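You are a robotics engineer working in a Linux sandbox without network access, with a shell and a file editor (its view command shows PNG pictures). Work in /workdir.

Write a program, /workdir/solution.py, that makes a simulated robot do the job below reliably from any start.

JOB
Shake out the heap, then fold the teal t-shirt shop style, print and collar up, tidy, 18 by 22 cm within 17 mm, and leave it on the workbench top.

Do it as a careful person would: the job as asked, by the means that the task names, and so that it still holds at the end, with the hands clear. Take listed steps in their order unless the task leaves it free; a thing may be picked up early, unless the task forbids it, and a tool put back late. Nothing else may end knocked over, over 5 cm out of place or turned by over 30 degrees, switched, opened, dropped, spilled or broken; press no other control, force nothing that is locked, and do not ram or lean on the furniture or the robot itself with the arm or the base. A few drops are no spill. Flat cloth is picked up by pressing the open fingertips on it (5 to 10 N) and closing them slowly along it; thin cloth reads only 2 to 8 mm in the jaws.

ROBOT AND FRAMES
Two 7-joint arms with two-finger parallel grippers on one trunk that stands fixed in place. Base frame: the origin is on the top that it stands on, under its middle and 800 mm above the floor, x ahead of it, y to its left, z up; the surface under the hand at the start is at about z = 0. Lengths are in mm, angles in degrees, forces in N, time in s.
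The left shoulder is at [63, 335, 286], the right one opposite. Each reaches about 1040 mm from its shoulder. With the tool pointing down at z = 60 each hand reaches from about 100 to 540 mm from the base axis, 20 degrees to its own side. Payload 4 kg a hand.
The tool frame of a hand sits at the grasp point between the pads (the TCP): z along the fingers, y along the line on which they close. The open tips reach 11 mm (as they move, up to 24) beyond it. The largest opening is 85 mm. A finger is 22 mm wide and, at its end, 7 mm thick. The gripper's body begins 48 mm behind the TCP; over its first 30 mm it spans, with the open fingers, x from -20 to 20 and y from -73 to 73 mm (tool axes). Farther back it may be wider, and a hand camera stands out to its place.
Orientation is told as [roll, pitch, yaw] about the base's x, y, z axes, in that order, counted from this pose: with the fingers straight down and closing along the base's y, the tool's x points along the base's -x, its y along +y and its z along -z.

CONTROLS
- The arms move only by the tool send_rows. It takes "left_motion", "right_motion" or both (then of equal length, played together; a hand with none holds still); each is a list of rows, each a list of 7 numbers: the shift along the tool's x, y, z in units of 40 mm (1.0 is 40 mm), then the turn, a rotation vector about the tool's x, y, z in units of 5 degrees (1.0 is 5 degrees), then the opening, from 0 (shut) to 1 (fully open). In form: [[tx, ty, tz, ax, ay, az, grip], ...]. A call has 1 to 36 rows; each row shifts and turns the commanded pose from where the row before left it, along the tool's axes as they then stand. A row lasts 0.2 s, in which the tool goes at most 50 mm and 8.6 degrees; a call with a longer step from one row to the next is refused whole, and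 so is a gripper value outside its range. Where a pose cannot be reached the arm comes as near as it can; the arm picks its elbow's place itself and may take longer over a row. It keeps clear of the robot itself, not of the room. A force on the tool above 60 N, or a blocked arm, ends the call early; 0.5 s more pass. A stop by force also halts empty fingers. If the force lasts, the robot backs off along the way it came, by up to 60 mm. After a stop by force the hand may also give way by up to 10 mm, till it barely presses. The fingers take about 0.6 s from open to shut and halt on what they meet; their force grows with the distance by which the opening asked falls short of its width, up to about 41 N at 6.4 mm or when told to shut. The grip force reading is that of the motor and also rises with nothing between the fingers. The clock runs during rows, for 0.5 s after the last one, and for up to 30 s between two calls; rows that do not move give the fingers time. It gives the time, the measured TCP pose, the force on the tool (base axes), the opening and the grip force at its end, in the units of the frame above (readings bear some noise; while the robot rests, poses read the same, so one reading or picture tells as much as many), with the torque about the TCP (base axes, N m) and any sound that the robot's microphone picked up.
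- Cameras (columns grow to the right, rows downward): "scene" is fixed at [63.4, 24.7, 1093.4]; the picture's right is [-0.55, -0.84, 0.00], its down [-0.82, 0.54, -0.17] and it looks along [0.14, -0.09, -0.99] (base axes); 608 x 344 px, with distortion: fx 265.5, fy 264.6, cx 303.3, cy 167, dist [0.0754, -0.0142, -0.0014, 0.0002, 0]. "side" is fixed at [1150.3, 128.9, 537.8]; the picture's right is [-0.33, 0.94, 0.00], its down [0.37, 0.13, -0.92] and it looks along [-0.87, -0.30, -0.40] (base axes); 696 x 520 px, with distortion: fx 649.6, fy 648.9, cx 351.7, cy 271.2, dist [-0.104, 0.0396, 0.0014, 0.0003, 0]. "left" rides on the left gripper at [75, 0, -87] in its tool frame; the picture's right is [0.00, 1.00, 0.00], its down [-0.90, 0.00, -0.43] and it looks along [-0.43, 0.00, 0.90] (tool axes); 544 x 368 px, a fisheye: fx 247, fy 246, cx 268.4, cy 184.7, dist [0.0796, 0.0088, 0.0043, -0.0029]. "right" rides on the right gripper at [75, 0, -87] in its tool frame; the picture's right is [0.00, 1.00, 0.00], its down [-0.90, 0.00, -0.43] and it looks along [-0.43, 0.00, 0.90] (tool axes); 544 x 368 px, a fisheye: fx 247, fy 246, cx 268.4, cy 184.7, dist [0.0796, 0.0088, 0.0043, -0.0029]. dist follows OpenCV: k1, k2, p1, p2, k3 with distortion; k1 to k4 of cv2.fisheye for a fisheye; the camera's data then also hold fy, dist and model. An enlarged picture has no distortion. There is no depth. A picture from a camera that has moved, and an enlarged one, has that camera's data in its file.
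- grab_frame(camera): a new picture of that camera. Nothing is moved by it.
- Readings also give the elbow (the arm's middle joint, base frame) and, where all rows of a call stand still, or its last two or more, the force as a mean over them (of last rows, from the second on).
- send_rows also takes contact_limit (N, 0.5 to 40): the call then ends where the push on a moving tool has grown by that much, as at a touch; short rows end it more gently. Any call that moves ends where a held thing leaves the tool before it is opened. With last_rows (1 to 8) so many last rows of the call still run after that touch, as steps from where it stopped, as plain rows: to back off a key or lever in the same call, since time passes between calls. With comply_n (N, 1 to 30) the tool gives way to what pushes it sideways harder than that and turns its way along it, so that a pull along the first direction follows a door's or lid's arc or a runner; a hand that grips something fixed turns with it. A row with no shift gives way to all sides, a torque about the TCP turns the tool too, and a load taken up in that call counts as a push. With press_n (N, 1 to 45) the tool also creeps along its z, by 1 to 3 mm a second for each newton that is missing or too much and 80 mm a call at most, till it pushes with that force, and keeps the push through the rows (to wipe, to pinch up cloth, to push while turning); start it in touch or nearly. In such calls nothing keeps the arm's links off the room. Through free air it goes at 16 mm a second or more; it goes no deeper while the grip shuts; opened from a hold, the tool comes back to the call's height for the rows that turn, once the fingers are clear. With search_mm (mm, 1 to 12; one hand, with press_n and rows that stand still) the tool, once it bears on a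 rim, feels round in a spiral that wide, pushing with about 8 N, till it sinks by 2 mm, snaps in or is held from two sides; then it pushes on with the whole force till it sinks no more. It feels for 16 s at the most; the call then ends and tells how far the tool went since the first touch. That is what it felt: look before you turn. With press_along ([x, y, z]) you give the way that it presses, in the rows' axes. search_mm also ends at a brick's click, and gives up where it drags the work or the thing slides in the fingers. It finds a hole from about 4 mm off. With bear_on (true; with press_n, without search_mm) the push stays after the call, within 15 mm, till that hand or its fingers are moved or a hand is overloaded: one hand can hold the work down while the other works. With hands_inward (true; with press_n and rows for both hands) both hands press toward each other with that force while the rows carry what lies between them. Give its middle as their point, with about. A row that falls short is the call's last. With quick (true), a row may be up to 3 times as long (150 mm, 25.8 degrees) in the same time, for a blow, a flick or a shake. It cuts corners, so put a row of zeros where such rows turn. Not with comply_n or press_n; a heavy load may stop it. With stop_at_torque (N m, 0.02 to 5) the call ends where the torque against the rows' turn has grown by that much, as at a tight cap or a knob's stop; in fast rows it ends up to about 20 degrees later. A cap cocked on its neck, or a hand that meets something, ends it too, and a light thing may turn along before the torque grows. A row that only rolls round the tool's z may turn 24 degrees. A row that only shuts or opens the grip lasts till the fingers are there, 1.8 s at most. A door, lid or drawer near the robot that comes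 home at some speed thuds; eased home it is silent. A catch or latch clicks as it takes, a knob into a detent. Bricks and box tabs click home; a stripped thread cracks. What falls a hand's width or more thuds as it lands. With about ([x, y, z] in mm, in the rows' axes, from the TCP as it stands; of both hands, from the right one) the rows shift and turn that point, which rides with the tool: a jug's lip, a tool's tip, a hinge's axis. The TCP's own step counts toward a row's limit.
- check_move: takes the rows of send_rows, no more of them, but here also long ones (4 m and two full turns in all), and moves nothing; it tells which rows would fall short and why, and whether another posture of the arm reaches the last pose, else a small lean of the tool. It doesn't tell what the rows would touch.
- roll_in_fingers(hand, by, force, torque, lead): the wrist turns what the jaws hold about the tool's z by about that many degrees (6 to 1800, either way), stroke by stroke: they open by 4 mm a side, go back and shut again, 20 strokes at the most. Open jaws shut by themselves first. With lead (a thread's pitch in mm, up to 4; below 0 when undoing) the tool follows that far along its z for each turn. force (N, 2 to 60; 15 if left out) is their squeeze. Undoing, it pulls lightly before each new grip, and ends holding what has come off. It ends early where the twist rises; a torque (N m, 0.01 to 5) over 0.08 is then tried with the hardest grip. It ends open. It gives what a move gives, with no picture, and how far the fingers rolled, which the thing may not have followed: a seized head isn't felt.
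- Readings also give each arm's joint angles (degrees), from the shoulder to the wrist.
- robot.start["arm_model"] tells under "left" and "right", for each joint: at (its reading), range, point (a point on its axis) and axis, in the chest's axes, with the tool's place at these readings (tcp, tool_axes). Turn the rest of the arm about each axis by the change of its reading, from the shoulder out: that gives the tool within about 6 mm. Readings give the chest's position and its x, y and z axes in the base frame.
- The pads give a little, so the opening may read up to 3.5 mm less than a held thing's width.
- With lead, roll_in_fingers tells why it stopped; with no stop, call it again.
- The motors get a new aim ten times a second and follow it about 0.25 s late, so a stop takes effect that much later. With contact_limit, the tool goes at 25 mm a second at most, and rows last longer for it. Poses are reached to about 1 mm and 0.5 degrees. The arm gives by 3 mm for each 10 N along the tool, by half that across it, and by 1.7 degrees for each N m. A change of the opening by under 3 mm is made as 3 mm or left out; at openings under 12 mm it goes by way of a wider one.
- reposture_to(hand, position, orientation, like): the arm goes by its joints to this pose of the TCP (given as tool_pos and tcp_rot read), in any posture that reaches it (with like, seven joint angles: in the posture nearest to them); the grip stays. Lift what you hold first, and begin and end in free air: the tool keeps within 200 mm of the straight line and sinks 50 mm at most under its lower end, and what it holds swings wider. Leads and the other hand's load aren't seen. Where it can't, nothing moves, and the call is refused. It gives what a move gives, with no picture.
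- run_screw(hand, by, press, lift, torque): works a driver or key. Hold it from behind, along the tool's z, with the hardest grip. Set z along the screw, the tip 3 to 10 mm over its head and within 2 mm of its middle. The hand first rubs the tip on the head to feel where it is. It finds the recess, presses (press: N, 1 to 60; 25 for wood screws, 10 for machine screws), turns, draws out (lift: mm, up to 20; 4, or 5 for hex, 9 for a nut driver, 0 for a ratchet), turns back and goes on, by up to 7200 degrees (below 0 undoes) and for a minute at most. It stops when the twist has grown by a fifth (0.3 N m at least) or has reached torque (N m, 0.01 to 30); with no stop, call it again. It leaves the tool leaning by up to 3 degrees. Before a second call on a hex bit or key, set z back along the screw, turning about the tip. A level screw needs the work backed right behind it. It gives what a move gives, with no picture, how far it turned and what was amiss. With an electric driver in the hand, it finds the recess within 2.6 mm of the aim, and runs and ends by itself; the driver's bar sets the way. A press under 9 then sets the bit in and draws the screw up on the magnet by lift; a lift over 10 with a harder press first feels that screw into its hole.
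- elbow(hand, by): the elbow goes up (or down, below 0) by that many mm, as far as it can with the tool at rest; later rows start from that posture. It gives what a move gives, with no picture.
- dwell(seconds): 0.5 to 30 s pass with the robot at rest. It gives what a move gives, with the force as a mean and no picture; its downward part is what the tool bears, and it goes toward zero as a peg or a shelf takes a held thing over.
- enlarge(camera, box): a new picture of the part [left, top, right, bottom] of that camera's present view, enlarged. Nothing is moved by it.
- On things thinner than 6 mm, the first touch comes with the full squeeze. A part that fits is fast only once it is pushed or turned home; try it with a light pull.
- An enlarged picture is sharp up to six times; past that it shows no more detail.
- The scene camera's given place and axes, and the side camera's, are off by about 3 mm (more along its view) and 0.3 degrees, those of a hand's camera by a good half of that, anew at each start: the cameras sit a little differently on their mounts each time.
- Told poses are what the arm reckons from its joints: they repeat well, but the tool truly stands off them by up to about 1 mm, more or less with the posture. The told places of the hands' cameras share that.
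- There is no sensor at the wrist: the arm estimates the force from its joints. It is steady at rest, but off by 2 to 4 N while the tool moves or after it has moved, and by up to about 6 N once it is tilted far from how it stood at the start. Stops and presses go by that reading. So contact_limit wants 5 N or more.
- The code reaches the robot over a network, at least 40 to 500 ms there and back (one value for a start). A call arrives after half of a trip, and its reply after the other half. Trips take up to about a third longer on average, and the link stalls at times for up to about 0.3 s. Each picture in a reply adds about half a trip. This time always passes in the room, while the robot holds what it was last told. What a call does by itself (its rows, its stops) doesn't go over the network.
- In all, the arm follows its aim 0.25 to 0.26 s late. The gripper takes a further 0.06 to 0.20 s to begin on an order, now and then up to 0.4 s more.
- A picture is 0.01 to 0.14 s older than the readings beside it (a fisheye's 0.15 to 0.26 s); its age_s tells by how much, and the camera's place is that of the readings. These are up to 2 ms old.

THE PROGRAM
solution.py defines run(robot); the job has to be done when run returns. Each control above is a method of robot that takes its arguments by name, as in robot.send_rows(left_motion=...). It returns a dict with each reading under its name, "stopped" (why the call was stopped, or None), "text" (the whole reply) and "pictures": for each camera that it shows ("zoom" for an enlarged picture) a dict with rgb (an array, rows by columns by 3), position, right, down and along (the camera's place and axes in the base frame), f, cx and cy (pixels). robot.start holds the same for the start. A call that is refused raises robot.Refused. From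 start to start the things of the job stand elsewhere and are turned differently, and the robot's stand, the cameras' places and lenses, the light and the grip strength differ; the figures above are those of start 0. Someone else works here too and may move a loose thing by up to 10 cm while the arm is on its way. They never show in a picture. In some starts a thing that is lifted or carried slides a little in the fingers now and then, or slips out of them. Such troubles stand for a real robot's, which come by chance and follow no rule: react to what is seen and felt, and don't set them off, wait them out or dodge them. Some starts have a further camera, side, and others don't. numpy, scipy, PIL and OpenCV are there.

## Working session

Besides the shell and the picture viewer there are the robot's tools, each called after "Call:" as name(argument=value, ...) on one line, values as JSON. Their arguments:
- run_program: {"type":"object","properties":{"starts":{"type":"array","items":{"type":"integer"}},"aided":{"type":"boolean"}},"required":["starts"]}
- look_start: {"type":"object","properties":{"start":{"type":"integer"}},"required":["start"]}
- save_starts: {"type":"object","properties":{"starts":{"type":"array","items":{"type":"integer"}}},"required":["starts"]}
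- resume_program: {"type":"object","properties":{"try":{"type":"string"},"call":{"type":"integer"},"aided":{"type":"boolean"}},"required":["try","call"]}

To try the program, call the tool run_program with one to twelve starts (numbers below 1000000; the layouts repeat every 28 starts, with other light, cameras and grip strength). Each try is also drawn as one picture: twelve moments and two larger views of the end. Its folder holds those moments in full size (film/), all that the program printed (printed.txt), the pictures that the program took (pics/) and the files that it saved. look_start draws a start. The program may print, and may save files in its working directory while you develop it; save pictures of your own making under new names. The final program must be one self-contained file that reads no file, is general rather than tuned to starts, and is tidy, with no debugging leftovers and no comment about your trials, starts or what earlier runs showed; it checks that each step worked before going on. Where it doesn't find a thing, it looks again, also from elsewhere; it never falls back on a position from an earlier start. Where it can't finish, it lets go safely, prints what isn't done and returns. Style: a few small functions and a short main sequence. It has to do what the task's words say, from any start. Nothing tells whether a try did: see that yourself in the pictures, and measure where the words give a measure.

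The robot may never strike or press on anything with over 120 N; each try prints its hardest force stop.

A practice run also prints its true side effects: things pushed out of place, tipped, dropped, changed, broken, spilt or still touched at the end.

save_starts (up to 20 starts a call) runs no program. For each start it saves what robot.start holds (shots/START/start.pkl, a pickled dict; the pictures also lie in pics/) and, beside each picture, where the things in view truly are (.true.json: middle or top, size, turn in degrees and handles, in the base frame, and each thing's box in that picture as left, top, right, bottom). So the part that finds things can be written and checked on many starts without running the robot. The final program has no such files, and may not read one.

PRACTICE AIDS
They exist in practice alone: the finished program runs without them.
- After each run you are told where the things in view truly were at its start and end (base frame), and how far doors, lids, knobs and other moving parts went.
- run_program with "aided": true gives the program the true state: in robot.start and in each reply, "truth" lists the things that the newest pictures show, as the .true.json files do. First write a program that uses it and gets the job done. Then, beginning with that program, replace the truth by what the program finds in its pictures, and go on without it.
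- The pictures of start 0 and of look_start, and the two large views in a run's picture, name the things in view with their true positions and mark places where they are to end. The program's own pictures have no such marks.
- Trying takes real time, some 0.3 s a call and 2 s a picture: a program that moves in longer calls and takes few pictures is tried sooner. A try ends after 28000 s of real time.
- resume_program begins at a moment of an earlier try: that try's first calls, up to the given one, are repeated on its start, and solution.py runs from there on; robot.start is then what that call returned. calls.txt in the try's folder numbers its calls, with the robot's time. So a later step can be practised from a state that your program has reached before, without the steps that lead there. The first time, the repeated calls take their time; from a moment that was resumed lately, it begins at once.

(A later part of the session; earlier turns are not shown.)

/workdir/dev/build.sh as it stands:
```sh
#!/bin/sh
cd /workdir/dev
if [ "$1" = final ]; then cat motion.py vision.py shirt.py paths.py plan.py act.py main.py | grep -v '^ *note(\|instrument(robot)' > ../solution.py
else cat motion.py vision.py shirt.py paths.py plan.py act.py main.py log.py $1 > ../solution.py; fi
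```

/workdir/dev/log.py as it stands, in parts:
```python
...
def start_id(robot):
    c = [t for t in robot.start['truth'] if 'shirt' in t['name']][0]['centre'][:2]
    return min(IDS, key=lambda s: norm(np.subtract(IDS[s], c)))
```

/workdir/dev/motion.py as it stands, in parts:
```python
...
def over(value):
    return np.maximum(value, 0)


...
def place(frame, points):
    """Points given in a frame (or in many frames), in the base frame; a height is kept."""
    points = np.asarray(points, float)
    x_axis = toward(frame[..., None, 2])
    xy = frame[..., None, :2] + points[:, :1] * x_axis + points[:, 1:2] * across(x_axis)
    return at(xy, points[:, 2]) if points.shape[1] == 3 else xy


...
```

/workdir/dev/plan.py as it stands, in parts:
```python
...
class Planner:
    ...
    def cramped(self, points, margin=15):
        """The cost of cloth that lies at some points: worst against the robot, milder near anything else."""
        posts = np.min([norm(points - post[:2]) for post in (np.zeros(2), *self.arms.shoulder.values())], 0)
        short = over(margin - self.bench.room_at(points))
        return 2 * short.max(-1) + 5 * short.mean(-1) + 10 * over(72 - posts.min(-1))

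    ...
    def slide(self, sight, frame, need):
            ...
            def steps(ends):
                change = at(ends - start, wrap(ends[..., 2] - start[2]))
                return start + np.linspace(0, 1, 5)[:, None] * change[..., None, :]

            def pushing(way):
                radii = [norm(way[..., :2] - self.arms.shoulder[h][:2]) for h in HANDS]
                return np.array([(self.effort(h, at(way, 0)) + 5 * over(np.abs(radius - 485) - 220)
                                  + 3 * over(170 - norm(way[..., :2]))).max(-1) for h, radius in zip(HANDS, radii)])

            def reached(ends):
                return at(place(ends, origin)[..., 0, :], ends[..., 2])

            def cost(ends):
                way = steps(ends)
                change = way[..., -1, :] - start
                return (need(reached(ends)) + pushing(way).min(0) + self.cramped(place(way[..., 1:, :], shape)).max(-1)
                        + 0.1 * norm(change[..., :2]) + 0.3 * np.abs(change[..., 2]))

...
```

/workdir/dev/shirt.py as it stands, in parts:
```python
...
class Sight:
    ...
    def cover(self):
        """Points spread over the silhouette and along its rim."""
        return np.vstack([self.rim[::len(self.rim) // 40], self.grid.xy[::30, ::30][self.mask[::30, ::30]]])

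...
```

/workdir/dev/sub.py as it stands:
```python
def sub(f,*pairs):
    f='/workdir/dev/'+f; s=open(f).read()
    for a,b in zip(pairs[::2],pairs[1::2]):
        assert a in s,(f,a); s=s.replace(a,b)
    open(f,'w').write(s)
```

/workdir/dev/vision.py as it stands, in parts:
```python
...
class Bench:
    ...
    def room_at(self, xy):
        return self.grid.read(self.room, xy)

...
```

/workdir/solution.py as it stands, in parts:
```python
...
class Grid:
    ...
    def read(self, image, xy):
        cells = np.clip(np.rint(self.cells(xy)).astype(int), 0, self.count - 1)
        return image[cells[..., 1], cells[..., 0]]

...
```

```bash
cd /workdir && cat dev/act.py dev/main.py dev/log.py dev/x3.py dev/x4.py dev/mock.py
```

```text
# ---------------------------------------------------------------- handling the cloth

def shortening(opening):
    """How far the fingertips draw back as they open."""
    return 13.3 * (opening / OPEN) ** 2.8


LIMIT = 380    # the highest cost of a step that is still tried
RELEASES = [((1, 0, 18), (2, 0, 36), (4, 0, 36), (45, 0, 36), (45, 150, 36)),
            ((0, 2, 14), (0, 5, 30), (0, 9, 44), (0, 30, 44), (0, 150, 44)),
            ((1, 1, 18), (2, 4, 36), (4, 8, 36), (36, 28, 36), (36, 150, 36))]
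LAY_STYLE, FOLD_STYLE, HEM_LAY = 2, 2, 1


class Worker:
    def __init__(self, robot):
        self.robot, self.arms, self.bench = robot, Arms(robot), Bench()
        self.planner = Planner(self.arms, self.bench)
        self.cloth = None
        self.pinched = []

    def travel(self, goals, busy=None):
        """Takes empty hands to their goals. A hand without one is parked clear of the other's places."""
        arms, planner = self.arms, self.planner
        busy = np.array([p[:3] for p in goals.values()]) if busy is None else busy
        goals = {h: goals[h] if h in goals else planner.parking(h, busy) for h in HANDS}
        first, second = sorted(HANDS, key=lambda h: planner.crowding(
            *(goals[h][:3] if each == h else arms.now(each)[:3] for each in HANDS)))
        if not arms.swing(first, goals[first]):
            arms.swing(second, planner.parking(second, np.linspace(arms.now(first), goals[first], 5)[:, :3]))
            if not arms.swing(first, goals[first]):
                arms.circle(first, goals[first])
        if not arms.swing(second, goals[second]):
            arms.circle(second, goals[second])

    def view_of(self, target, turn=0):
        goals = self.planner.viewpoints(target, turn)
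        self.travel(goals)
        self.arms.follow({h: [p] for h, p in goals.items()})
        return View([self.robot.grab_frame(camera=c)["pictures"][c] for c in ("scene", *goals)], self.arms.bodies())

    def survey(self):
        """Finds the shirt and maps the bare bench around it and between the arms."""
        pictures = self.robot.start["pictures"]
        first = View([pictures[c] for c in ("scene", *HANDS)], self.arms.bodies())
        self.cloth = self.bench.find_cloth(first)
        if self.cloth is not None:
            self.bench.add(first, self.cloth)
        second = self.view_of(np.array([280.0, 0.0]))
        self.cloth = self.bench.find_cloth(second) if self.cloth is None else self.cloth
        sight = self.look()
        self.bench.add(second, self.cloth)
        return sight

    def look(self):
        for attempt, elsewhere in enumerate([(300, 0), (400, 450), (400, -450), (100, 750), (100, -750), (300, 0)]):
            with contextlib.suppress(Trouble):
                view = self.view_of(np.array(elsewhere, float) if self.cloth is None else self.cloth, 7 * attempt)
                self.cloth = self.bench.find_cloth(view)
                sight = None if self.cloth is None else Sight(view, self.cloth)
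                if sight and sight.area > 12000 and sight.hidden < 0.08 + 0.1 * attempt:
                    self.cloth = sight.middle
                    self.bench.add(view, self.cloth)
                    return sight
        raise Lost("the shirt is not to be seen")

    def worn(self, *spots):
        """A cost that keeps the hands from trying the same pinch over and over."""
        return sum(4 * over(40 - norm(spot[:2] - before)) for spot in spots for before in self.pinched)

    def pinch(self, paths, outwards, turns=0, height=18):
        """Presses the open fingertips on the cloth where the paths begin, and closes them along it."""
        arms = self.arms
        self.pinched += [path[0, :2] for path in paths.values()]
        grips = {h: self.planner.grip(h, path, outwards[h], turns, paths.get(other(h))) for h, path in paths.items()}
        self.travel({h: arms.reach(h, at(p, 150), p[3], p[4:6]) for h, p in grips.items()}, np.vstack([*paths.values()]))
        arms.follow({h: [p + pose(UP * z, 0) for z in (110, 85, 65, 48, 32, height)] for h, p in grips.items()})
        for hand, p in grips.items():
            if not arms.follow({hand: [p - pose(UP * 14, 0)]}, step=5, contact_limit=6):
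                raise Trouble("the fingers did not meet the bench")
        ways = {}
        for hand in grips:
            touch = arms.now(hand)
            ways[hand] = [pose(touch[:3] + UP * (shortening(PINCH) - shortening(opening) + 0.1 * i - 1.3),
                               touch[3], touch[4:6], opening)
                          for i, opening in enumerate(PINCH * np.array([0.8, 0.6, 0.4, 0.2, 0, 0]))]
        arms.follow(ways)
        if not all(arms.holds(h) for h in grips):
            raise Trouble("the fingers closed on nothing")
        return {h: p[3] for h, p in grips.items()}

    def carry(self, paths, yaws, **options):
        """Takes the hands along paths, each with one yaw or with one for each point."""
        ways = {h: [self.arms.reach(h, tip, yaw) for tip, yaw in zip(path, np.broadcast_to(yaws[h], len(path)))]
                for h, path in paths.items()}
        return self.arms.follow(ways, **options)

    def release(self, hands, onward, style=0):
        """Opens the fingers, slips them off the cloth's edge and lifts them."""
        ways = {}
        for hand in hands:
            p = self.arms.now(hand)
            rise = 0.4 * np.abs(p[4:6] @ toward(p[3] + 90))
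            ways[hand] = [self.arms.reach(hand, p[:3] + at(onward[:2] * ahead, up + rise), p[3], p[4:6], opening)
                          for ahead, up, opening in RELEASES[style]]
        self.arms.follow(ways, step=30)

    def shake(self, hands, stroke, times):
        down = {h: np.append(self.arms.tool(h)[1].T @ (-stroke * UP / 40), [0, 0, 0, 0]) for h in hands}
        stopped = self.arms.send({h: [row.tolist(), (-row).tolist()] * times for h, row in down.items()}, quick=True)
        if stopped:
            raise Trouble(stopped)

    def let_go(self, hand):
        p = self.arms.now(hand)
        with contextlib.suppress(Trouble):
            self.arms.follow({hand: [self.arms.reach(hand, at(p, z), p[3], p[4:6], PINCH)
                                     for z in (p[2] + 2, p[2] + 4, p[2] + 6, max(p[2] + 8, 200))]})

    def put_down(self):
        """Lets go of whatever is held, low over the bare bench, and lifts the hands."""
        arms = self.arms
        first, last = sorted(HANDS, key=lambda h: (arms.holds(h), self.bench.room_at(arms.now(h))))
        self.let_go(first)
        p = arms.now(last)
        if arms.holds(last) and p[2] > 100:
            spots = self.bench.grid.xy[self.bench.room > 60]
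            costs = (self.planner.effort(last, at(spots, 100)) + 0.3 * norm(spots - p[:2])
                     + over(130 - self.bench.room_at(spots)) + over(250 - norm(spots - arms.now(first)[:2])))
            self.cloth = spots[np.argmin(costs)]
            with contextlib.suppress(Trouble):
                self.carry({last: [at(self.cloth, p[2]), at(self.cloth, 90)]}, {last: p[3]})
        self.let_go(last)

    def shake_out(self, sight, tips):
        """Lifts the shirt by one of some tips, shakes it, and draws it out with that tip toward the tip's hand."""
        arms, planner = self.arms, self.planner

        def cost(choice):
            hand, point, blunt, _ = choice
            spot = at(sight.tip(point)[0], 0)
            return planner.effort(hand, spot) + 600 * blunt - 0.3 * norm(point - sight.middle) + self.worn(spot)

        hand, point, _, head_hand = min(((h, *tip) for h in HANDS for tip in tips), key=cost)
        spot, outward = sight.tip(point)
        hang, frame = planner.strip(hand, spot, head_hand)
        tail, head = place(frame, [(0, -STRIP), (0, 0)])
        onward = unit(head - tail)
        path = np.array([at(spot, 200), at(hang, HANG), at(tail + 40 * onward, STRIP - 60),
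                         at(tail + 200 * onward, 240), at(head, 10)])
        if norm(hang - tail) > 150:
            path[2:4, 2] = 250, 150
        bearings = arms.bearing(hand, path)
        yaws = planner.grip(hand, path[-1:], onward)[3] + bearings - bearings[-1]
        yaws[0] = self.pinch({hand: path}, {hand: outward}, bearings - bearings[0], 24)[hand]
        self.carry({hand: path[:2]}, {hand: [yaws[0], bearings[1] + 180]})
        arms.raise_elbows()
        self.shake([hand], 70, 3)
        self.carry({hand: path[2:3]}, {hand: yaws[2]})
        arms.raise_elbows()
        self.carry({hand: path[3:]}, {hand: yaws[3:]}, step=36)
        self.release([hand], onward, LAY_STYLE)
        self.cloth = (head + tail) / 2

    def lay(self, spots, grips, shape, frame, stretch=False):
        """Lifts the shirt by two places, shakes it, and lays it down drawn out in a frame."""
        arms = self.arms
        ways = np.array([place(frame, path) for path in laying(grips, shape)])
        held = at([spot for spot, _ in spots], 120)
        *leads, turns = turning(held + 80 * UP, ways[:, 0])
        paths = dict(zip(HANDS, np.concatenate([held[:, None], leads, ways], 1)))
        turns = np.concatenate([[0], turns, np.full(ways.shape[1], turns[-1] + turns[0])])
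        yaws = self.pinch(paths, {h: outward for h, (_, outward) in zip(HANDS, spots)}, turns)
        self.carry({h: path[:6] for h, path in paths.items()}, {h: yaws[h] + turns[:6] for h in HANDS})
        arms.raise_elbows()
        yaws = {h: yaws[h] + turns[-1] for h in HANDS}
        if stretch:
            apart = unit(ways[:, :1] - ways[::-1, :1])
            self.carry(dict(zip(HANDS, ways[:, :1] + 70 * apart)), yaws, step=8, contact_limit=5)
            ways += apart * (norm(arms.now("left")[:2] - arms.now("right")[:2]) - 16 - norm(grips[0] - grips[1])) / 2
            self.carry(dict(zip(HANDS, ways[:, :1])), yaws)
        self.shake(HANDS, 50, 2)
        self.carry(dict(zip(HANDS, ways[:, 1:-1])), yaws, step=35)
        self.release(HANDS, unit(ways[0, -1] - ways[0, -2]), LAY_STYLE)
        self.cloth = place(frame, shape).mean(0)

    def slide(self, sight, frame, need, later=None):
        """Slides the shirt under open fingertips, if a need is much lower elsewhere. Gives the frame reached."""
        arms = self.arms
        total = need if later is None else lambda frames: need(frames) + np.minimum(0.3 * later(frames), 60)
        if need(frame) < 110:
            return None
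        cost, hand, steps, reached = self.planner.slide(sight, frame, total)
        note(f"slide need {need(frame):.0f} -> {need(reached):.0f} total {total(frame):.0f} -> {cost:.0f} {hand} {(steps[-1] - steps[0]).round()} to {reached.round()}")
        if cost > total(frame) - 30 or cost > LIMIT + 100:
            return None
        twists = steps[:, 2] - arms.bearing(hand, steps) - 180
        yaws = steps[:, 2] - (twists.min() + twists.max()) / 2
        start = pose(at(steps[0], 0), yaws[0], opening=60)
        self.travel({hand: start + pose(UP * 150, 0)}, steps)
        arms.follow({hand: [start + pose(UP * z, 0) for z in (100, 70, 50, 40)]})
        if not arms.follow({hand: [start - pose(UP * 20, 0)]}, step=5, contact_limit=6):
            raise Trouble("the fingers did not meet the bench")
        ends = [pose(at(steps[i], arms.now(hand)[2]), yaws[i], opening=60) for i in (0, -1)]
        count = int(max(norm(ends[1][:2] - ends[0][:2]) / 16, abs(yaws[-1] - yaws[0]) / 4)) + 2
        arms.follow({hand: [ends[0], *np.linspace(*ends, count)]}, press_n=7)
        arms.follow({hand: [ends[1] + pose(UP * 150, 0)]})
        self.cloth = steps[-1, :2]
        return reached

    def spread_by_ends(self, sight, sleeve_hand):
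        """Holds the drawn-out shirt by its two ends, so that it falls open. Tells whether both are in reach."""
        planner, ends = self.planner, [sight.tip(point) for point in sight.ends()]
        cost, spots = min(((planner.paths(*(at([spot], 0) for spot, _ in order)), order)
                           for order in (ends, ends[::-1])), key=lambda option: option[0])
        if cost + self.worn(*(spot for spot, _ in spots)) > LIMIT + 100:
            return False
        held = np.array([spot for spot, _ in spots])
        shape = np.vstack([along(both_sides([(235, 0), (190, -260), (90, -310)]), 50),
                           np.mgrid[-150:151:75, -225:-74:75].reshape(2, -1).T])
        plans = []
        for side in (1, -1):
            grips = np.array([(side, 0), (-side, 0)]) * 0.46 * norm(held[0] - held[1])
            tail = np.sign(grips[HANDS.index(other(sleeve_hand)), 0])
            later = {sleeve_hand: [(tail * 84, -285, 0)], other(sleeve_hand): [(tail * 235, 0, 0)]}

            def then(frames):
                return np.minimum(0.4 * planner.paths(*(place(frames, later[h]) for h in HANDS)), 80)

            cost, frame = planner.lay(grips, shape, then, held)
            plans.append((cost + then(frame), frame, grips))
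        _, frame, grips = min(plans, key=lambda plan: plan[0])
        self.lay(spots, grips, shape, frame, stretch=True)
        return True

    def lay_face_down(self, sight, frame):
        """Lays the shirt on its print by a side or by its hem, or first slides it there. Tells whether it did."""
        planner, plans = self.planner, []
        flip = MIRROR if sight.print_area() > 600 else 1
        for (marks, stretches), mirror, extra in [(SIDE_HOLD, 1, 0), (SIDE_HOLD, MIRROR, 0), (HEM_HOLD, 1, 250)][:2 + HEM_LAY]:
            spots = [sight.edge(frame, mark) for mark in marks * mirror]
            grips = within(frame, [spot for spot, _ in spots])
            if (min(sight.matches(frame, stretch * mirror) for stretch in stretches) > 0.5
                    and norm(grips - marks[:, 0] * mirror).max() < 50):
                for order in (slice(None), slice(None, None, -1)):
                    reach = planner.paths(*place(frame, at(grips[order], 0))[:, None])
                    cost = planner.lay_flat(grips[order] * flip)[0]
                    note(f"option {grips[order].round().tolist()} lay {cost:.0f} reach {reach:.0f}")
                    if cost < LIMIT:
                        plans.append((cost + min(reach, 200) + extra + self.worn(*place(frame, grips)), spots[order], grips[order]))
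        for _, spots, grips in sorted(plans, key=lambda plan: plan[0]):
            def reach(frames):
                return planner.paths(*(place(frames, at([grip], 0)) for grip in grips))

            if self.slide(sight, frame, reach) is not None:
                return True
            cost, goal = planner.lay_flat(grips * flip, place(frame, grips))
            note(f"lay {grips.round().tolist()} cost {cost:.0f} reach {reach(frame):.0f} goal {goal.round()}")
            if max(cost, reach(frame)) < LIMIT:
                self.lay(spots, grips * flip, COVER, goal)
                return True
        return False

    def fold(self, frame, fold):
        """Pinches the cloth where two paths begin and carries it over along them."""
        ways = [place(frame, path) for path in fold]
< truncated lines 269-309 >
...    drawn_out = False
            elif drawn_out and norm(np.subtract(*sight.ends())) > 400 and worker.spread_by_ends(sight, sleeve_hand):
                drawn_out = False
            else:
                worker.shake_out(sight, list(tips_to_lift(sight, frame, known, sleeve_hand)))
                drawn_out = True
        except Trouble as trouble:
            print("Starting a step over:", str(trouble)[:80])
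            worker.put_down()
        sight = worker.look()
    raise Trouble("the shirt does not lie flat")


def find_again(worker, frame, folds_made):
    """Looks at the shirt and finds its frame anew, near a given one."""
    sight = worker.look()
    frame = sight.squared(frame) if folds_made > 1 else sight.fit(BODY[BODY[:, 0] < (200, 60)[folds_made]], frame)
    low, high = sight.bounds(frame)
    note(f"rect {(high - low).round()} low {low.round()} high {high.round()} fill {sight.area / (high - low).prod():.2f} print {sight.print_area()} frame {frame.round()}", sight, frame)
    return sight, frame


def next_fold(sight, frame, folds_made):
    """The paths of the next fold: one side onto the back, the other side, then the collar's end onto the hem."""
    def grips(*marks):
        return within(frame, [sight.edge(frame, mark)[0] for mark in marks])

    if folds_made == 0:
        return side_fold(grips(SLEEVE, HEM_SIDE), WIDTH / 2)
    if folds_made == 1:
        return side_fold(grips(SLEEVE * MIRROR, HEM_SIDE * MIRROR), sight.bounds(frame)[1][0] - WIDTH)
    return top_fold(grips(SHOULDER, SHOULDER * MIRROR))


def fold_up(worker, sight, frame):
    planner = worker.planner
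    for made in range(3):
        for _ in range(2):
            fold = next_fold(sight, frame, made)
            reached = worker.slide(sight, frame, lambda frames: planner.pair(frames, fold),
                                   lambda frames: planner.folding(frames, FOLDS[made + 1:]))
            if reached is None:
                break
            sight, frame = find_again(worker, reached, made)
        worker.fold(frame, next_fold(sight, frame, made))
        sight, frame = find_again(worker, frame, made + 1)
    low, high = sight.bounds(frame)
    print("size", (high - low).round(), f"fill {sight.area / (high - low).prod():.2f}")


def run(robot):
    robot = instrument(robot)
    worker = Worker(robot)
    try:
        fold_up(worker, *flatten(worker, worker.survey()))
        robot.grab_frame(camera="side")
    except (Trouble, Lost) as trouble:
        print("Not done:", str(trouble)[:80])
        worker.put_down()


ROUNDS, DEADLINE = 12, 1e9


import pickle, time
LOG = None
class Logged:
    def __init__(s, robot):
        s.r = robot; s.start = robot.start; s.Refused = robot.Refused; s.t0 = time.time(); s.n = 0; s.k = 0; s.truth = None; s.t = 0
        s.f = open('log.pkl', 'wb'); pickle.dump(('start', {}, dict(robot.start)), s.f); s.txt = open('log.txt', 'w')
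    def say(s, *a): print(*a, file=s.txt, flush=True)
    def __getattr__(s, name):
        def call(**kw):
            try:
                r = getattr(s.r, name)(**kw)
            except s.Refused as e:
                s.say('REFUSED', name, kw.get('hand'), np.round(kw.get('position', 0)), e); raise
            s.n += 1; s.t = r.get('time_s') or s.t
            pickle.dump((name, kw, dict(r)), s.f); s.f.flush()
            line = f"#{s.n} {name} t={r.get('time_s')} real={time.time()-s.t0:.0f} " + ' '.join(f'{k}={len(v) if "motion" in k else np.round(v).astype(int).tolist() if isinstance(v, list) else v}' for k, v in kw.items() if k != 'orientation')
            if r.get('stopped'): line += f" STOP={r['stopped'][:100]}"
            for h in ('left', 'right'):
                if h + '_tool_pos' in r and (h + '_motion' in kw or kw.get('hand') == h):
                    line += f"\n     {h[0]} p={r[h+'_tool_pos']} r={[round(x) for x in r[h+'_tcp_rot']]} F={r[h+'_force']} w={r[h+'_gripper_width']} g={r[h+'_grip_force']} q={[round(x) for x in r[h+'_joint angles']]}"
            extra = [l for l in r.get('text', '').split('\n') if not l.startswith(('left_', 'right_', 'chest', 'time_s', 'stopped in')) and 'joints allow' not in l]
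            if extra and name not in ('grab_frame', 'enlarge'): line += '\n     ' + ' | '.join(extra)[:300]
            for t in r.get('truth', []):
                if 'shirt' in t['name']: s.truth = t
            s.say(line)
            return r
        return call
def note(text, sight=None, frame=None):
    if LOG is None: return
    LOG.say(f'NOTE #{LOG.n} t={LOG.t}', text)
    if sight is not None:
        LOG.k += 1
        if LOG.truth:
            t = LOG.truth; c = np.array(t['corners'])[:, :2]
            LOG.say(f"TRUTH open={t.get('lies_open')} top={t['top_z']} size={norm(c - np.roll(c, 1, 0)).round()[:2]}", {k: v for k, v in t.items() if k not in ('name', 'box', 'corners', 'lies_open', 'top_z')})
        pickle.dump((text, sight.view.pictures, sight.grid.origin + 510, frame, LOG.truth, LOG.n), open(f'sight{LOG.k:02d}.pkl', 'wb'))
def snap(worker, hand, rad=90):
    p = LOG.start['pictures'].get('side') or SIDE_CAM.setdefault('p', None) or SIDE_CAM.__setitem__('p', LOG.grab_frame(camera='side')['pictures']['side']) or SIDE_CAM['p']
    P = worker.arms.now(hand)[:3] - UP * (rad - 90); (u, v), r = project(p, P), p['f'] * rad / ((P - p['position']) @ p['along']); H, W = p['rgb'].shape[:2]
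    if r < u < W - r and r < v < H - r:
        LOG.enlarge(camera='side', box=[float(x) for x in (max(0, u - 1.3 * r), v - r, min(W, u + 1.3 * r), v + r)])
SIDE_CAM = {}
def instrument(robot):
    global LOG
    LOG = Logged(robot)
    init = Sight.__init__
    def keep(s, view, middle): init(s, view, middle); s.view = view
    Sight.__init__ = keep
    def logged(cls, name):
        f = getattr(cls, name)
        def g(*a, **k):
            t = time.process_time(); r = f(*a, **k); LOG.say('PLAN', name, str(r).replace('\n', ' ')[:200], f'{time.process_time() - t:.1f}s'); return r
        setattr(cls, name, g)
    np.set_printoptions(precision=0, suppress=True)
    for n in ('lay', 'strip'): logged(Planner, n)
    if 'variant' in globals(): variant(robot)
    return LOG
IDS = {0: (549, -244), 1: (169, -573), 2: (123, -67), 3: (582, -325), 4: (496, -242), 5: (586, -296), 6: (77, 850), 7: (511, -254), 8: (39, 843), 9: (47, 808), 10: (481, -174), 11: (519, -224), 12: (614, -310), 13: (580, -326), 14: (164, -96), 15: (419, -230), 16: (368, 545), 17: (46, 836), 18: (528, -258), 19: (513, -303), 20: (586, -309), 21: (52, 805), 22: (488, -166), 23: (423, -245), 24: (408, -227), 25: (64, 812), 26: (531, -237), 27: (441, -222)}
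def start_id(robot):
    c = [t for t in robot.start['truth'] if 'shirt' in t['name']][0]['centre'][:2]
    return min(IDS, key=lambda s: norm(np.subtract(IDS[s], c)))
def variant(robot):
    global SIDEWAYS, NARROW, TOP_HANDS, STRICT, SIDE_HOLD, ROUNDS
    s = start_id(robot)
    CUFF = np.array([(219, -151), (0.77, -0.64)]); SEAM = np.array([(150, -39), (0.55, 0.83)])
    STRICT, ROUNDS = False, 5
    SIDEWAYS, SIDE_HOLD, NARROW, TOP_HANDS = {
        0: (True, SLEEVE_TOP, 0, 1), 3: (True, SLEEVE, 0, 1), 5: (True, SEAM, 0, 1), 12: (False, SLEEVE_TOP, 45, 1), 13: (False, SLEEVE_TOP, 45, 2),
        4: (True, SLEEVE_TOP, 0, 1), 7: (True, CUFF, 0, 1), 10: (False, SLEEVE_TOP, 45, 1), 6: (True, SLEEVE_TOP, 0, 1), 9: (True, SLEEVE, 0, 1),
        16: (True, SLEEVE, 0, 2), 2: (False, SLEEVE_TOP, 25, 2)}.get(s, (True, SLEEVE_TOP, 0, 1))
    print('variant', s, SIDEWAYS, SIDE_HOLD[0], NARROW, TOP_HANDS)
def variant(robot):
    global TILT
    TILT = int(os.environ.get('TILT', 0))
from tools import *
import time
src=open('solution.py').read(); exec(src)
def bench_frame(s):
    T=[t for f in glob.glob(f'/workdir/shots/{s}/pics/*.true.json') for t in json.load(open(f))['things']]
    b=[t for t in T if t['name']=='workbench top'][0]; sh=[t for t in T if 'shirt' in t['name']][0]
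    o=np.array(b['top'][:2]); U=toward(b['yaw'])
    if (np.array(sh['centre'][:2])-o)@U>0: U=-U
    return o,U,across(U),sh
class Mock:
    class Refused(Exception): pass
    def __init__(s,n):
        s.start=pickle.load(open(f'/workdir/shots/{n}/start.pkl','rb')); s.o,s.U,s.V,sh=bench_frame(n)
        s.a=Arms(s); s.st={h:list(s.a.tool(h)) for h in HANDS}; s.w={h:85. for h in HANDS}; s.t=0; s.j7={h:s.start[h+'_joint angles'][6] for h in HANDS}
        s.cloth=np.array(sh['centre'][:2])+np.array([r*toward(a) for a,r in zip(range(0,360,40),(90,95,100,90,125,90,100,95,110))]); s.print=None
        s.tex=np.full((500,1000,3),70,np.uint8); R=lambda u0,v0,u1,v1,c:cv2.rectangle(s.tex,s.px(u0,v0),s.px(u1,v1),c,-1)
        R(-980,-362,980,220,(200,190,170))
        for b in ((-745,-65,-660,10),(-770,90,-685,160),(-980,-90,-800,220),(45,90,160,230),(525,15,980,170),(550,-90,980,-35)): R(*b,(60,60,120))
        for p,r in ((s.a.shoulder['left'],50),(s.a.shoulder['right'],50),(np.zeros(2),55)): cv2.circle(s.tex,s.q(p),int(r/2),(120,120,130),-1)
        s.trace=[]; s.worst=0; s.start['truth']=[sh]
    def px(s,u,v): return (int(u/2+500),int(250-v/2))
    def q(s,p): d=np.asarray(p)[:2]-s.o; return s.px(d@s.U,d@s.V)
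    def read(s,stopped=None):
        r={'time_s':round(s.t,1),'stopped':stopped,'text':''}
        for h,(p,A) in s.st.items():
            tip=p+TIP*A[:,2]; lean=unit(A[:2,2])*between(A[:,2],-UP); e,w,st=arm_points(s.a.shoulder[h],tip,lean)
            up=Rotation.from_rotvec([-lean[1],lean[0],0],degrees=True).as_matrix()@A
            j=s.a.wrist_sign[h]*(s.a.bearing(h,p)+180-heading(-up[:,0])); s.j7[h]+=wrap(j-s.j7[h])
            if st>15 or abs(s.j7[h])>172: s.say.add(f'{h[0]} strain {st:.0f} j7 {s.j7[h]:.0f} z {tip[2]:.0f}')
            r.update({h+'_tool_pos':p.round(1).tolist(),h+'_tcp_rot':Rotation.from_matrix(A@DOWN).as_euler('xyz',degrees=True).tolist(),h+'_gripper_width':max(s.w[h],3),h+'_grip_force':0,h+'_force':[0,0,0],h+'_elbow':e.tolist(),h+'_joint angles':[0]*6+[s.j7[h]]})
        return r
    say=set()
    def send_rows(s,contact_limit=None,quick=False,press_n=None,**k):
        n=len(next(iter(k.values()))); assert n<=36; s.t+=0.7
        for i in range(n):
            s.t+=0.2
            for key,rows in k.items():
                h=key.split('_')[0]; r=np.array(rows[i]); p,A=s.st[h]; f=3 if quick else 1
                assert norm(r[:3])*40<=50*f and norm(r[3:6])*5<=8.6*f and 0<=r[6]<=1,(r,i,n)
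                s.st[h]=[p+A@r[:3]*40,A@Rotation.from_rotvec(r[3:6]*5,degrees=True).as_matrix()]; s.w[h]=r[6]*85
                tip=s.st[h][0]+TIP*s.st[h][1][:,2]
                if s.w[h]<5 or press_n: s.trace.append((h,tip))
                if contact_limit and (tip[2]<0 or (tip[2]>100 and i>3)): return s.read('touch')
        return s.read()
    def reposture_to(s,hand,position,orientation,like):
        s.st[hand]=[np.array(position),Rotation.from_euler('xyz',orientation,degrees=True).as_matrix()@DOWN]; s.j7[hand]=like[6]; s.t+=2; return s.read()
    def elbow(s,**k): return s.read()
    def picture(s): 
        t=s.tex.copy(); cv2.fillPoly(t,[np.array([s.q(p) for p in s.cloth])],(30,100,100))
        if s.print is not None: cv2.circle(t,s.q(s.print),24,(220,220,200),-1)
        return t
    def enlarge(s,**k): return {}
    def grab_frame(s,camera):
        p=dict(s.start['pictures'][camera]); H,W=p['rgb'].shape[:2]
        if camera in HANDS:
            t,A=s.st[camera]; p.update(position=t+A@[75,0,-87],right=A@[0,1,0],down=A@unit([-.9,0,-.43]),along=A@unit([-.43,0,.9]))
        v,u=np.mgrid[:H,:W]; x,y=(u-p['cx'])/p['f'],(v-p['cy'])/p['f']; r=np.hypot(x,y)+1e-9
        if camera in HANDS:
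            th=np.linspace(0,1.5,200); k=np.tan(np.interp(r,th*np.polyval([*p['dist'][::-1],1],th**2),th))/r; x,y=x*k,y*k
        else: p['dist']=[0]*5
        d=x[...,None]*p['right']+y[...,None]*p['down']+p['along']; P=np.array(p['position'])+d*((4-p['position'][2])/np.minimum(d[...,2],-1e-3))[...,None]
        D=P[...,:2]-s.o; p['rgb']=cv2.remap(s.picture(),(D@s.U/2+500).astype('f4'),(250-D@s.V/2).astype('f4'),cv2.INTER_LINEAR)
        return {'pictures':{camera:p}}
ims=[]; os.makedirs('/tmp/mock',exist_ok=True); os.chdir('/tmp/mock')
def shot(M,text):
    im=M.picture()[...,::-1].copy()
    for h,p in M.trace: cv2.circle(im,M.q(p),2+int(p[2]/80),(0,0,255) if h=='left' else (255,0,0),1)
    M.trace=[]; im=im[110:460,120:820].copy(); cv2.putText(im,text,(5,35),0,1.2,(0,255,255),3); ims.append(im)
    print(' ',text,sorted(M.say)[:3],end=';'); M.say.clear()
for n in map(int,sys.argv[1:]):
    exec(src); M=Mock(n); last={}
    def hook(cls,name,after,before=None):
        f=getattr(cls,name)
        def g(*a,**k):
            if before: before(*a[1:],**k)
            r=f(*a,**k); after(r,*a[1:],**k); return r
        setattr(cls,name,g)
    hook(Planner,'strip',lambda r,*a:last.update(strip=r[1]))
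    hook(Planner,'lay',lambda r,*a:last.update(cost=r[0]))
    def tip(r,*a): M.print=None; M.cloth=place(last['strip'],[(0,12),(-25,-20),(-70,-250),(-70,-380),(0,-445),(70,-380),(70,-250),(25,-20)]); shot(M,f'{n} tip')
    hook(Worker,'shake_out',tip)
    def laid(r,spots,grips,shape,frame,stretch=False,**k):
        M.print=None
        if stretch:
            head=np.argmin([norm(s[0]-last['strip'][:2]) for s in spots]); sg=-np.sign(grips[head][0])
            P=np.vstack([OUTLINE[:10],OUTLINE[13:]]); a,b=np.array([-219,-151]),np.array([155,-412]); x=unit(b-a); T=lambda P:(P-(a+b)/2)@np.array([x,across(x)]).T*[sg,-1]
            M.cloth=place(frame,T(P))
            last['n']=last.get('n',0)+1
            if sg*int(os.environ.get('CUFF',1))*(-1)**(last['n']+1)>0: M.print=place(frame,T(np.array([[0.,-132]])))[0]
        else: M.cloth=place(frame,OUTLINE); last['lo'],last['hi']=np.array([-999.,-999]),np.array([999.,999]); last['frame']=frame
        shot(M,f"lay {last.pop('cost'):.0f}")
    hook(Worker,'lay',laid)
    def folded(r,frame,fold,*a):
        s,e=within(last['frame'],place(frame,fold[0][[0,-1],:2]))
        if abs(s[0]-e[0])>50: last['hi' if s[0]>0 else 'lo'][0]=(s[0]+e[0]-np.sign(s[0])*9)/2; M.cloth=place(last['frame'],np.clip(RIM,last['lo'],last['hi'])); s[0]<0 and shot(M,'sides')
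        else:
            shot(M,'top'); M.cloth=place(last['frame'],np.clip(RIM,last['lo'],[last['hi'][0],-200])); M.print=place(last['frame'],[(0,-280)])[0]
    hook(Worker,'fold',folded)
    def slid(r,sight,frame,*a):
        if r is None: return
        M.cloth=place(r,within(frame,M.cloth))
        if M.print is not None: M.print=place(r,within(frame,M.print[None]))[0]
        if 'frame' in last: last['frame']=np.append(place(r,within(frame,last['frame'][None]))[0],last['frame'][2]+r[2]-frame[2])
        shot(M,'slide')
    hook(Worker,'slide',slid)
    t0=time.time(); k=len(ims); run(M); print(f'\n{n}: sim {M.t:.0f} cpu {time.time()-t0:.0f}')
    if os.environ.get('V'): print(''.join(l[:170].rstrip()+'\n' for l in open('log.txt') if l.startswith('NOTE')))
    ims=ims[:k+10]; ims+=[np.zeros_like(ims[0])]*(-len(ims)%5)
montage(ims,'/workdir/v/a.png',5,340)
```

```bash
cd /workdir && tail -n 22 dev/act.py; head -n 48 dev/main.py; cat dev/sights.py dev/close.py dev/tools.py; nproc; free -g
```

```text
                return planner.paths(*(place(frames, at([grip], 0)) for grip in grips))

            if self.slide(sight, frame, reach) is not None:
                return True
            cost, goal = planner.lay_flat(grips * flip, place(frame, grips))
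            note(f"lay {grips.round().tolist()} cost {cost:.0f} reach {reach(frame):.0f} goal {goal.round()}")
            if max(cost, reach(frame)) < LIMIT:
                self.lay(spots, grips * flip, COVER, goal)
                return True
        return False

    def fold(self, frame, fold):
        """Pinches the cloth where two paths begin and carries it over along them."""
        ways = [place(frame, path) for path in fold]
        paths = dict(zip(HANDS, min(ways, ways[::-1], key=lambda order: self.planner.paths(*order))))
        note(f"fold cost {self.planner.pair(frame, fold):.0f} from {[p[0, :2].round().tolist() for p in fold]} to {[p[-1, :2].round().tolist() for p in fold]}")
        if self.planner.pair(frame, fold) > LIMIT:
            raise Trouble("the fold is out of reach")
        onward = unit(ways[0][-1, :2] - ways[0][0, :2])
        yaws = self.pinch(paths, dict.fromkeys(paths, onward))
        self.carry({h: path[1:] for h, path in paths.items()}, yaws, step=30)
        self.release(HANDS, onward, FOLD_STYLE)


# ---------------------------------------------------------------- the job

def lies_flat(sight, frame):
    low, high = sight.bounds(frame)
    note(f"body {sight.matches(frame, BODY):.2f} low {low.round()} high {high.round()}")
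    return sight.matches(frame, BODY) > 0.8 and min(-low[0], high[0]) > 180 and sight.print_area() < 300


def tips_to_lift(sight, frame, known, sleeve_hand):
    """The silhouette's tips, each with a cost and the hand that is to get it. Plain corners of the shirt come first."""
    for point, blunt in sight.tips():
        local = within(frame, point)
        near = RIM[norm(RIM - local) < 90]
        plain = known and len(near) > 10 and sight.matches(frame, near)
        yield point, blunt - plain, other(sleeve_hand) if plain and local[1] < -300 else sleeve_hand


def flatten(worker, sight):
    """Shakes the shirt out until it lies flat on its print."""
    sleeve_hand, drawn_out = worker.planner.sleeve_hand(), False
    for _ in range(ROUNDS):
        frame = sight.fit(RIM)
        known = sight.matches(frame, RIM) > 0.36 and sight.area > 75000
        note(f"area {sight.area} share {sight.matches(frame, RIM):.2f} print {sight.print_area()} folding {worker.planner.folding(frame):.0f} {sleeve_hand}", sight, frame)
        if lies_flat(sight, frame):
            return sight, frame
        if worker.arms.reading["time_s"] > DEADLINE:
            break
        try:
            if known and worker.lay_face_down(sight, frame):
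                drawn_out = False
            elif drawn_out and norm(np.subtract(*sight.ends())) > 400 and worker.spread_by_ends(sight, sleeve_hand):
                drawn_out = False
            else:
                worker.shake_out(sight, list(tips_to_lift(sight, frame, known, sleeve_hand)))
                drawn_out = True
        except Trouble as trouble:
            print("Starting a step over:", str(trouble)[:80])
            worker.put_down()
        sight = worker.look()
    raise Trouble("the shirt does not lie flat")


def find_again(worker, frame, folds_made):
    """Looks at the shirt and finds its frame anew, near a given one."""
    sight = worker.look()
from tools import *
exec(''.join(open(f'dev/{n}.py').read() for n in ('motion','vision','shirt')))
def sight_of(f):
    text,pictures,mid,frame,truth,n=pickle.load(open(f,'rb')); v=View([],None); v.pictures=pictures
    return Sight(v,mid),v,text,frame,truth,n
def draw(f,half=330,overlay=True):
    s,v,text,frame,truth,n=sight_of(f)
    g=Grid(s.middle,2*half,2*half/400); acc=np.zeros((g.count,g.count,3)); w=np.zeros((g.count,g.count,1))
    for (rgb,clear,_),(p,_) in zip(v.layers(g,4),v.pictures):
        k=clear[...,None]*(1 if p.get('model')=='fisheye' else .01); acc+=k*rgb; w+=k
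    im=(acc/(w+1e-9)).astype(np.uint8)[...,::-1].copy()
    if overlay and frame is not None and not text.startswith('rect'):
        pts=along(OUTLINE,12); m=np.abs(s.depth_at(place(frame,pts)))<8
        for q,k in zip(g.cells(place(frame,pts)),m): cv2.circle(im,tuple(q.astype(int)),1,(0,255,0) if k else (0,0,255),-1)
    im=np.ascontiguousarray(np.rot90(im[::-1]))
    words=text.split()
    t=(f"{words[3]} f{words[7]}" if words[0]=='area' else text[5:17])+(f" o{truth.get('lies_open')} z{truth['top_z']:.0f}" if truth else '')
    cv2.putText(im,f"{f.split('start')[1].split('/')[0]} #{n} {t}",(4,22),0,0.7,(0,255,255),2)
    return im
if __name__=='__main__':
    cols=int(sys.argv[1]); ims=[]
    for run in sys.argv[2:]:
        run,_,sel=run.partition(':'); fs=sorted(glob.glob(f'runs/{run}/sight*.pkl'))
        if sel: fs=eval(f'fs[{sel}]')
        row=[draw(f) for f in fs]; ims+=row+[np.zeros_like(row[0])]*(-len(row)%cols)
    montage(ims,'v/a.png',cols,1700//cols)
from sights import *
# args: cols half run:index[:camidx] ... shirt-frame aligned raw view from one hand camera
cols,half=int(sys.argv[1]),float(sys.argv[2]); ims=[]
for a in sys.argv[3:]:
    run,i,*rest=a.split(':'); f=sorted(glob.glob(f'runs/{run}/sight*.pkl'))[int(i)]
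    s,v,text,frame,truth,n=sight_of(f); cy=float(rest[0]) if rest else -200; asp=float(rest[1]) if len(rest)>1 else 1
    x,y=np.meshgrid(np.arange(-half,half,1.),np.arange(cy+half*asp,cy-half*asp,-1.)); P=at(place(frame,np.stack([x,y],-1).reshape(-1,2)).reshape(x.shape+(2,)),4)
    im=np.zeros(x.shape+(3,),np.uint8); order=sorted(v.pictures,key=lambda pc:(pc[0].get('model')=='fisheye',cv2.remap(pc[1],project(pc[0],P).astype('f4'),None,0).sum()))
    for p,c in order:
        m=project(p,P).astype('f4'); k=cv2.remap(c,m,None,0)>0; im[k]=cv2.remap(p['rgb'],m,None,cv2.INTER_CUBIC)[k]
    im=np.clip(im[...,::-1]*(125/np.median(im[...,1][is_teal(im)])),0,255).astype(np.uint8).copy()
    for q in along(OUTLINE,14): cv2.circle(im,(int(q[0]+half),int(cy+half*asp-q[1])),1,(0,0,255),-1)
    cv2.putText(im,f"{run[9:]} #{n}",(4,22),0,0.7,(0,255,255),2); ims.append(im)
montage(ims,'v/a.png',cols,min(1700//cols,int(2*half)))
import pickle, sys, glob, json, os
sys.path.insert(0,'/workdir/dev')
from mont import montage
import numpy as np, cv2
np.set_printoptions(precision=1, suppress=True, linewidth=170)
def load(run):
    out=[]
    with open(f'/workdir/runs/{run}/log.pkl','rb') as f:
        while True:
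            try: out.append(pickle.load(f))
            except EOFError: return out
def pics(run, kind=None):
    return [(i,c,p,r) for i,(n,k,r) in enumerate(load(run)) for c,p in r.get('pictures',{}).items() if kind in (None,c)]
2
               total        used        free      shared  buff/cache   available
Mem:               3           0           3           0           0           3
Swap:              0           0           0
```

```bash
cd /workdir && cat dev/sub.py && python3 - <<'E'
import sys; sys.path.insert(0,'dev')
from sub import sub
sub('plan.py', "return start + np.linspace(0, 1, 5)[:, None] * change[..., None, :]", "return start + np.linspace(0, 1, 8)[:, None] * change[..., None, :]",
 "return (need(reached(ends)) + pushing(way).min(0) + self.cramped(place(way[..., 1:, :], shape)).max(-1)\n                        + 0.1",
 "swept = place(way[..., 1:, :], shape)\n                blocked = 8 * over(min(self.bench.room_at(sight.cover()).min(), 0) - self.bench.room_at(swept).min((-1, -2)))\n                return (need(reached(ends)) + pushing(way).min(0) + self.cramped(swept).max(-1) + blocked\n                        + 0.1")
sub('act.py', "LIMIT = 380 ", "LIMIT = 340 ")
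E
cat > dev/x5.py <<'E'
def variant(robot):
    global TILT, LAY_STYLE, FOLD_STYLE, HEM_LAY, LAND, DEADLINE
    s = start_id(robot)
    DEADLINE = 330
    lo, hi, top = (12, 16, 22), (20, 24, 30), (28, 32, 36)
    TILT, LAY_STYLE, FOLD_STYLE, HEM_LAY, LAND = {
        0: (0, 2, 2, 1, lo), 3: (1, 1, 1, 1, hi), 5: (0, 0, 1, 0, lo), 12: (1, 2, 2, 0, hi),
        4: (1, 2, 2, 1, lo), 7: (0, 1, 1, 1, hi), 10: (1, 0, 2, 0, lo), 11: (0, 2, 1, 1, top),
        2: (1, 2, 2, 1, hi), 16: (1, 1, 1, 1, lo), 6: (1, 2, 2, 1, lo), 9: (0, 2, 2, 1, lo)}.get(s, (1, 2, 2, 1, lo))
    print('variant', s, TILT, LAY_STYLE, FOLD_STYLE, HEM_LAY, LAND)
E
dev/build.sh x4.py; rm -f v/a.png; TILT=1 V=1 python3 dev/mock.py 4 6 9 2>&1 | cut -c1-220 | tail -70
```

```text
def sub(f,*pairs):
    f='/workdir/dev/'+f; s=open(f).read()
    for a,b in zip(pairs[::2],pairs[1::2]):
        assert a in s,(f,a); s=s.replace(a,b)
    open(f,'w').write(s)
NOTE #46 t=69.8 option [[-144.0, -406.0], [-231.0, -115.0]] lay 133 reach 31
NOTE #46 t=69.8 option [[-231.0, -115.0], [-144.0, -406.0]] lay 127 reach 45
NOTE #46 t=69.8 lay [[-144.0, -406.0], [-231.0, -115.0]] cost 147 reach 31 goal [ 128. -320.  102.]
NOTE #62 t=102.3 area 143632 share 1.00 print 8 folding 926 right
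NOTE #62 t=102.3 body 1.00 low [-249. -419.] high [249.  13.]
NOTE #62 t=102.3 fold cost 20 from [[234.0, -114.0], [140.0, -397.0]] to [[-45.0, -114.0], [49.0, -397.0]]
NOTE #76 t=124.6 rect [340. 432.] low [-249. -419.] high [91. 13.] fill 0.74 print 4 frame [ 128. -322.  102.]
NOTE #76 t=124.6 slide need 130 -> 18 total 190 -> 115 right [ 11. 100.  -0.] to [ 139. -222.  102.]
NOTE #88 t=141.7 rect [340. 432.] low [-249. -419.] high [91. 12.] fill 0.74 print 0 frame [ 139. -221.  102.]
NOTE #88 t=141.7 fold cost 15 from [[-234.0, -115.0], [-141.0, -403.0]] to [[47.0, -115.0], [-46.0, -403.0]]
NOTE #102 t=164.2 rect [182. 432.] low [ -91. -419.] high [91. 13.] fill 0.96 print 0 frame [ 139. -223.  102.]
NOTE #102 t=164.2 slide need 312 -> 26 total 312 -> 91 left [ 13.  50. -53.] to [199.   9.  49.]
NOTE #114 t=182.7 rect [182. 434.] low [ -91. -421.] high [91. 13.] fill 0.96 print 0 frame [199.   9.  49.]
NOTE #114 t=182.7 fold cost 28 from [[74.0, -18.0], [-72.0, -19.0]] to [[74.0, -414.0], [-72.0, -413.0]]
NOTE #128 t=206.0 rect [182. 220.] low [ -91. -207.] high [91. 13.] fill 0.99 print 7092 frame [ 360. -131.   49.]

  6 tip [];  lay 188 [];  6 tip [];  lay 172 [];  lay 211 [];  sides [];Not done: the fold is out of reach

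6: sim 211 cpu 63
NOTE #11 t=9.8 area 29024 share 0.19 print 0 folding 6049 left
NOTE #11 t=9.8 body 0.04 low [-246. -223.] high [-22. -25.]
NOTE #27 t=40.9 area 46004 share 0.27 print 0 folding 5412 left
NOTE #27 t=40.9 body 0.38 low [-156. -430.] high [10. 17.]
NOTE #45 t=71.0 area 107100 share 0.67 print 24 folding 5195 left
NOTE #45 t=71.0 body 0.52 low [-252. -417.] high [248.  12.]
NOTE #45 t=71.0 option [[143.0, -406.0], [233.0, -114.0]] lay 366 reach 482
NOTE #45 t=71.0 option [[233.0, -114.0], [143.0, -406.0]] lay 449 reach 48
NOTE #61 t=102.7 area 45880 share 0.27 print 0 folding 3884 left
NOTE #61 t=102.7 body 0.38 low [  -8. -432.] high [156.  16.]
NOTE #79 t=132.8 area 106220 share 0.67 print 7068 folding 4440 left
NOTE #79 t=132.8 body 0.52 low [-250. -418.] high [246.  12.]
NOTE #79 t=132.8 option [[143.0, -407.0], [231.0, -116.0]] lay 680 reach 1451
NOTE #79 t=132.8 option [[231.0, -116.0], [143.0, -407.0]] lay 209 reach 16
NOTE #79 t=132.8 lay [[231.0, -116.0], [143.0, -407.0]] cost 211 reach 16 goal [ 84. 696.  36.]
NOTE #95 t=163.3 area 143596 share 1.00 print 8 folding 1800 left
NOTE #95 t=163.3 body 1.00 low [-249. -419.] high [249.  13.]
NOTE #95 t=163.3 fold cost 40 from [[234.0, -116.0], [140.0, -399.0]] to [[-45.0, -116.0], [49.0, -399.0]]
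NOTE #109 t=185.6 rect [342. 433.] low [-249. -419.] high [94. 14.] fill 0.75 print 16 frame [ 84. 697.  36.]
NOTE #109 t=185.6 fold cost 103 from [[-234.0, -116.0], [-140.0, -400.0]] to [[52.0, -116.0], [-41.0, -400.0]]
NOTE #123 t=208.1 rect [180. 434.] low [ -90. -421.] high [90. 13.] fill 0.96 print 0 frame [ 87. 701.  36.]
NOTE #123 t=208.1 slide need 1687 -> 551 total 1687 -> 605 left [174. -99. -32.] to [338. 629.   4.]
NOTE #123 t=208.1 fold cost 1687 from [[72.0, -18.0], [-72.0, -17.0]] to [[72.0, -414.0], [-72.0, -415.0]]

  9 tip [];  lay 191 [];  9 tip [];  lay 201 [];  lay 225 [];  sides [];Not done: the fold is out of reach

9: sim 212 cpu 63
NOTE #12 t=9.8 area 28852 share 0.19 print 0 folding 5451 left
NOTE #12 t=9.8 body 0.04 low [-246. -222.] high [-22. -25.]
NOTE #28 t=40.3 area 45976 share 0.27 print 0 folding 4223 left
NOTE #28 t=40.3 body 0.38 low [  -8. -432.] high [156.  17.]
NOTE #46 t=71.4 area 107004 share 0.67 print 8 folding 4284 left
NOTE #46 t=71.4 body 0.52 low [-250. -418.] high [247.  12.]
NOTE #46 t=71.4 option [[143.0, -407.0], [232.0, -115.0]] lay 365 reach 93
NOTE #46 t=71.4 option [[232.0, -115.0], [143.0, -407.0]] lay 392 reach 39
NOTE #62 t=103.3 area 46108 share 0.27 print 0 folding 3856 left
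NOTE #62 t=103.3 body 0.38 low [-156. -428.] high [ 9. 16.]
NOTE #80 t=133.4 area 107004 share 0.67 print 7080 folding 4284 left
NOTE #80 t=133.4 body 0.52 low [-250. -418.] high [247.  12.]
NOTE #80 t=133.4 option [[143.0, -407.0], [232.0, -115.0]] lay 594 reach 93
NOTE #80 t=133.4 option [[232.0, -115.0], [143.0, -407.0]] lay 220 reach 39
NOTE #80 t=133.4 lay [[232.0, -115.0], [143.0, -407.0]] cost 225 reach 39 goal [ 96. 696.  34.]
NOTE #96 t=164.9 area 143600 share 1.00 print 8 folding 1728 left
NOTE #96 t=164.9 body 1.00 low [-249. -419.] high [248.  12.]
NOTE #96 t=164.9 fold cost 59 from [[233.0, -116.0], [140.0, -399.0]] to [[-44.0, -116.0], [49.0, -399.0]]
NOTE #110 t=187.2 rect [341. 433.] low [-249. -420.] high [93. 13.] fill 0.75 print 8 frame [ 97. 697.  34.]
NOTE #110 t=187.2 fold cost 89 from [[-234.0, -117.0], [-139.0, -399.0]] to [[50.0, -117.0], [-44.0, -399.0]]
NOTE #124 t=209.5 rect [180. 432.] low [ -90. -419.] high [90. 13.] fill 0.96 print 0 frame [ 99. 699.  34.]
NOTE #124 t=209.5 slide need 1506 -> 428 total 1506 -> 473 left [ 182. -136.  -31.] to [357. 588.   3.]
NOTE #124 t=209.5 fold cost 1506 from [[78.0, -19.0], [-74.0, -17.0]] to [[78.0, -413.0], [-74.0, -415.0]]
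```

```bash
cd /workdir && dev/build.sh x5.py && python3 -c "import ast;ast.parse(open('solution.py').read())" && grep -c environ solution.py
```

```text
0
```

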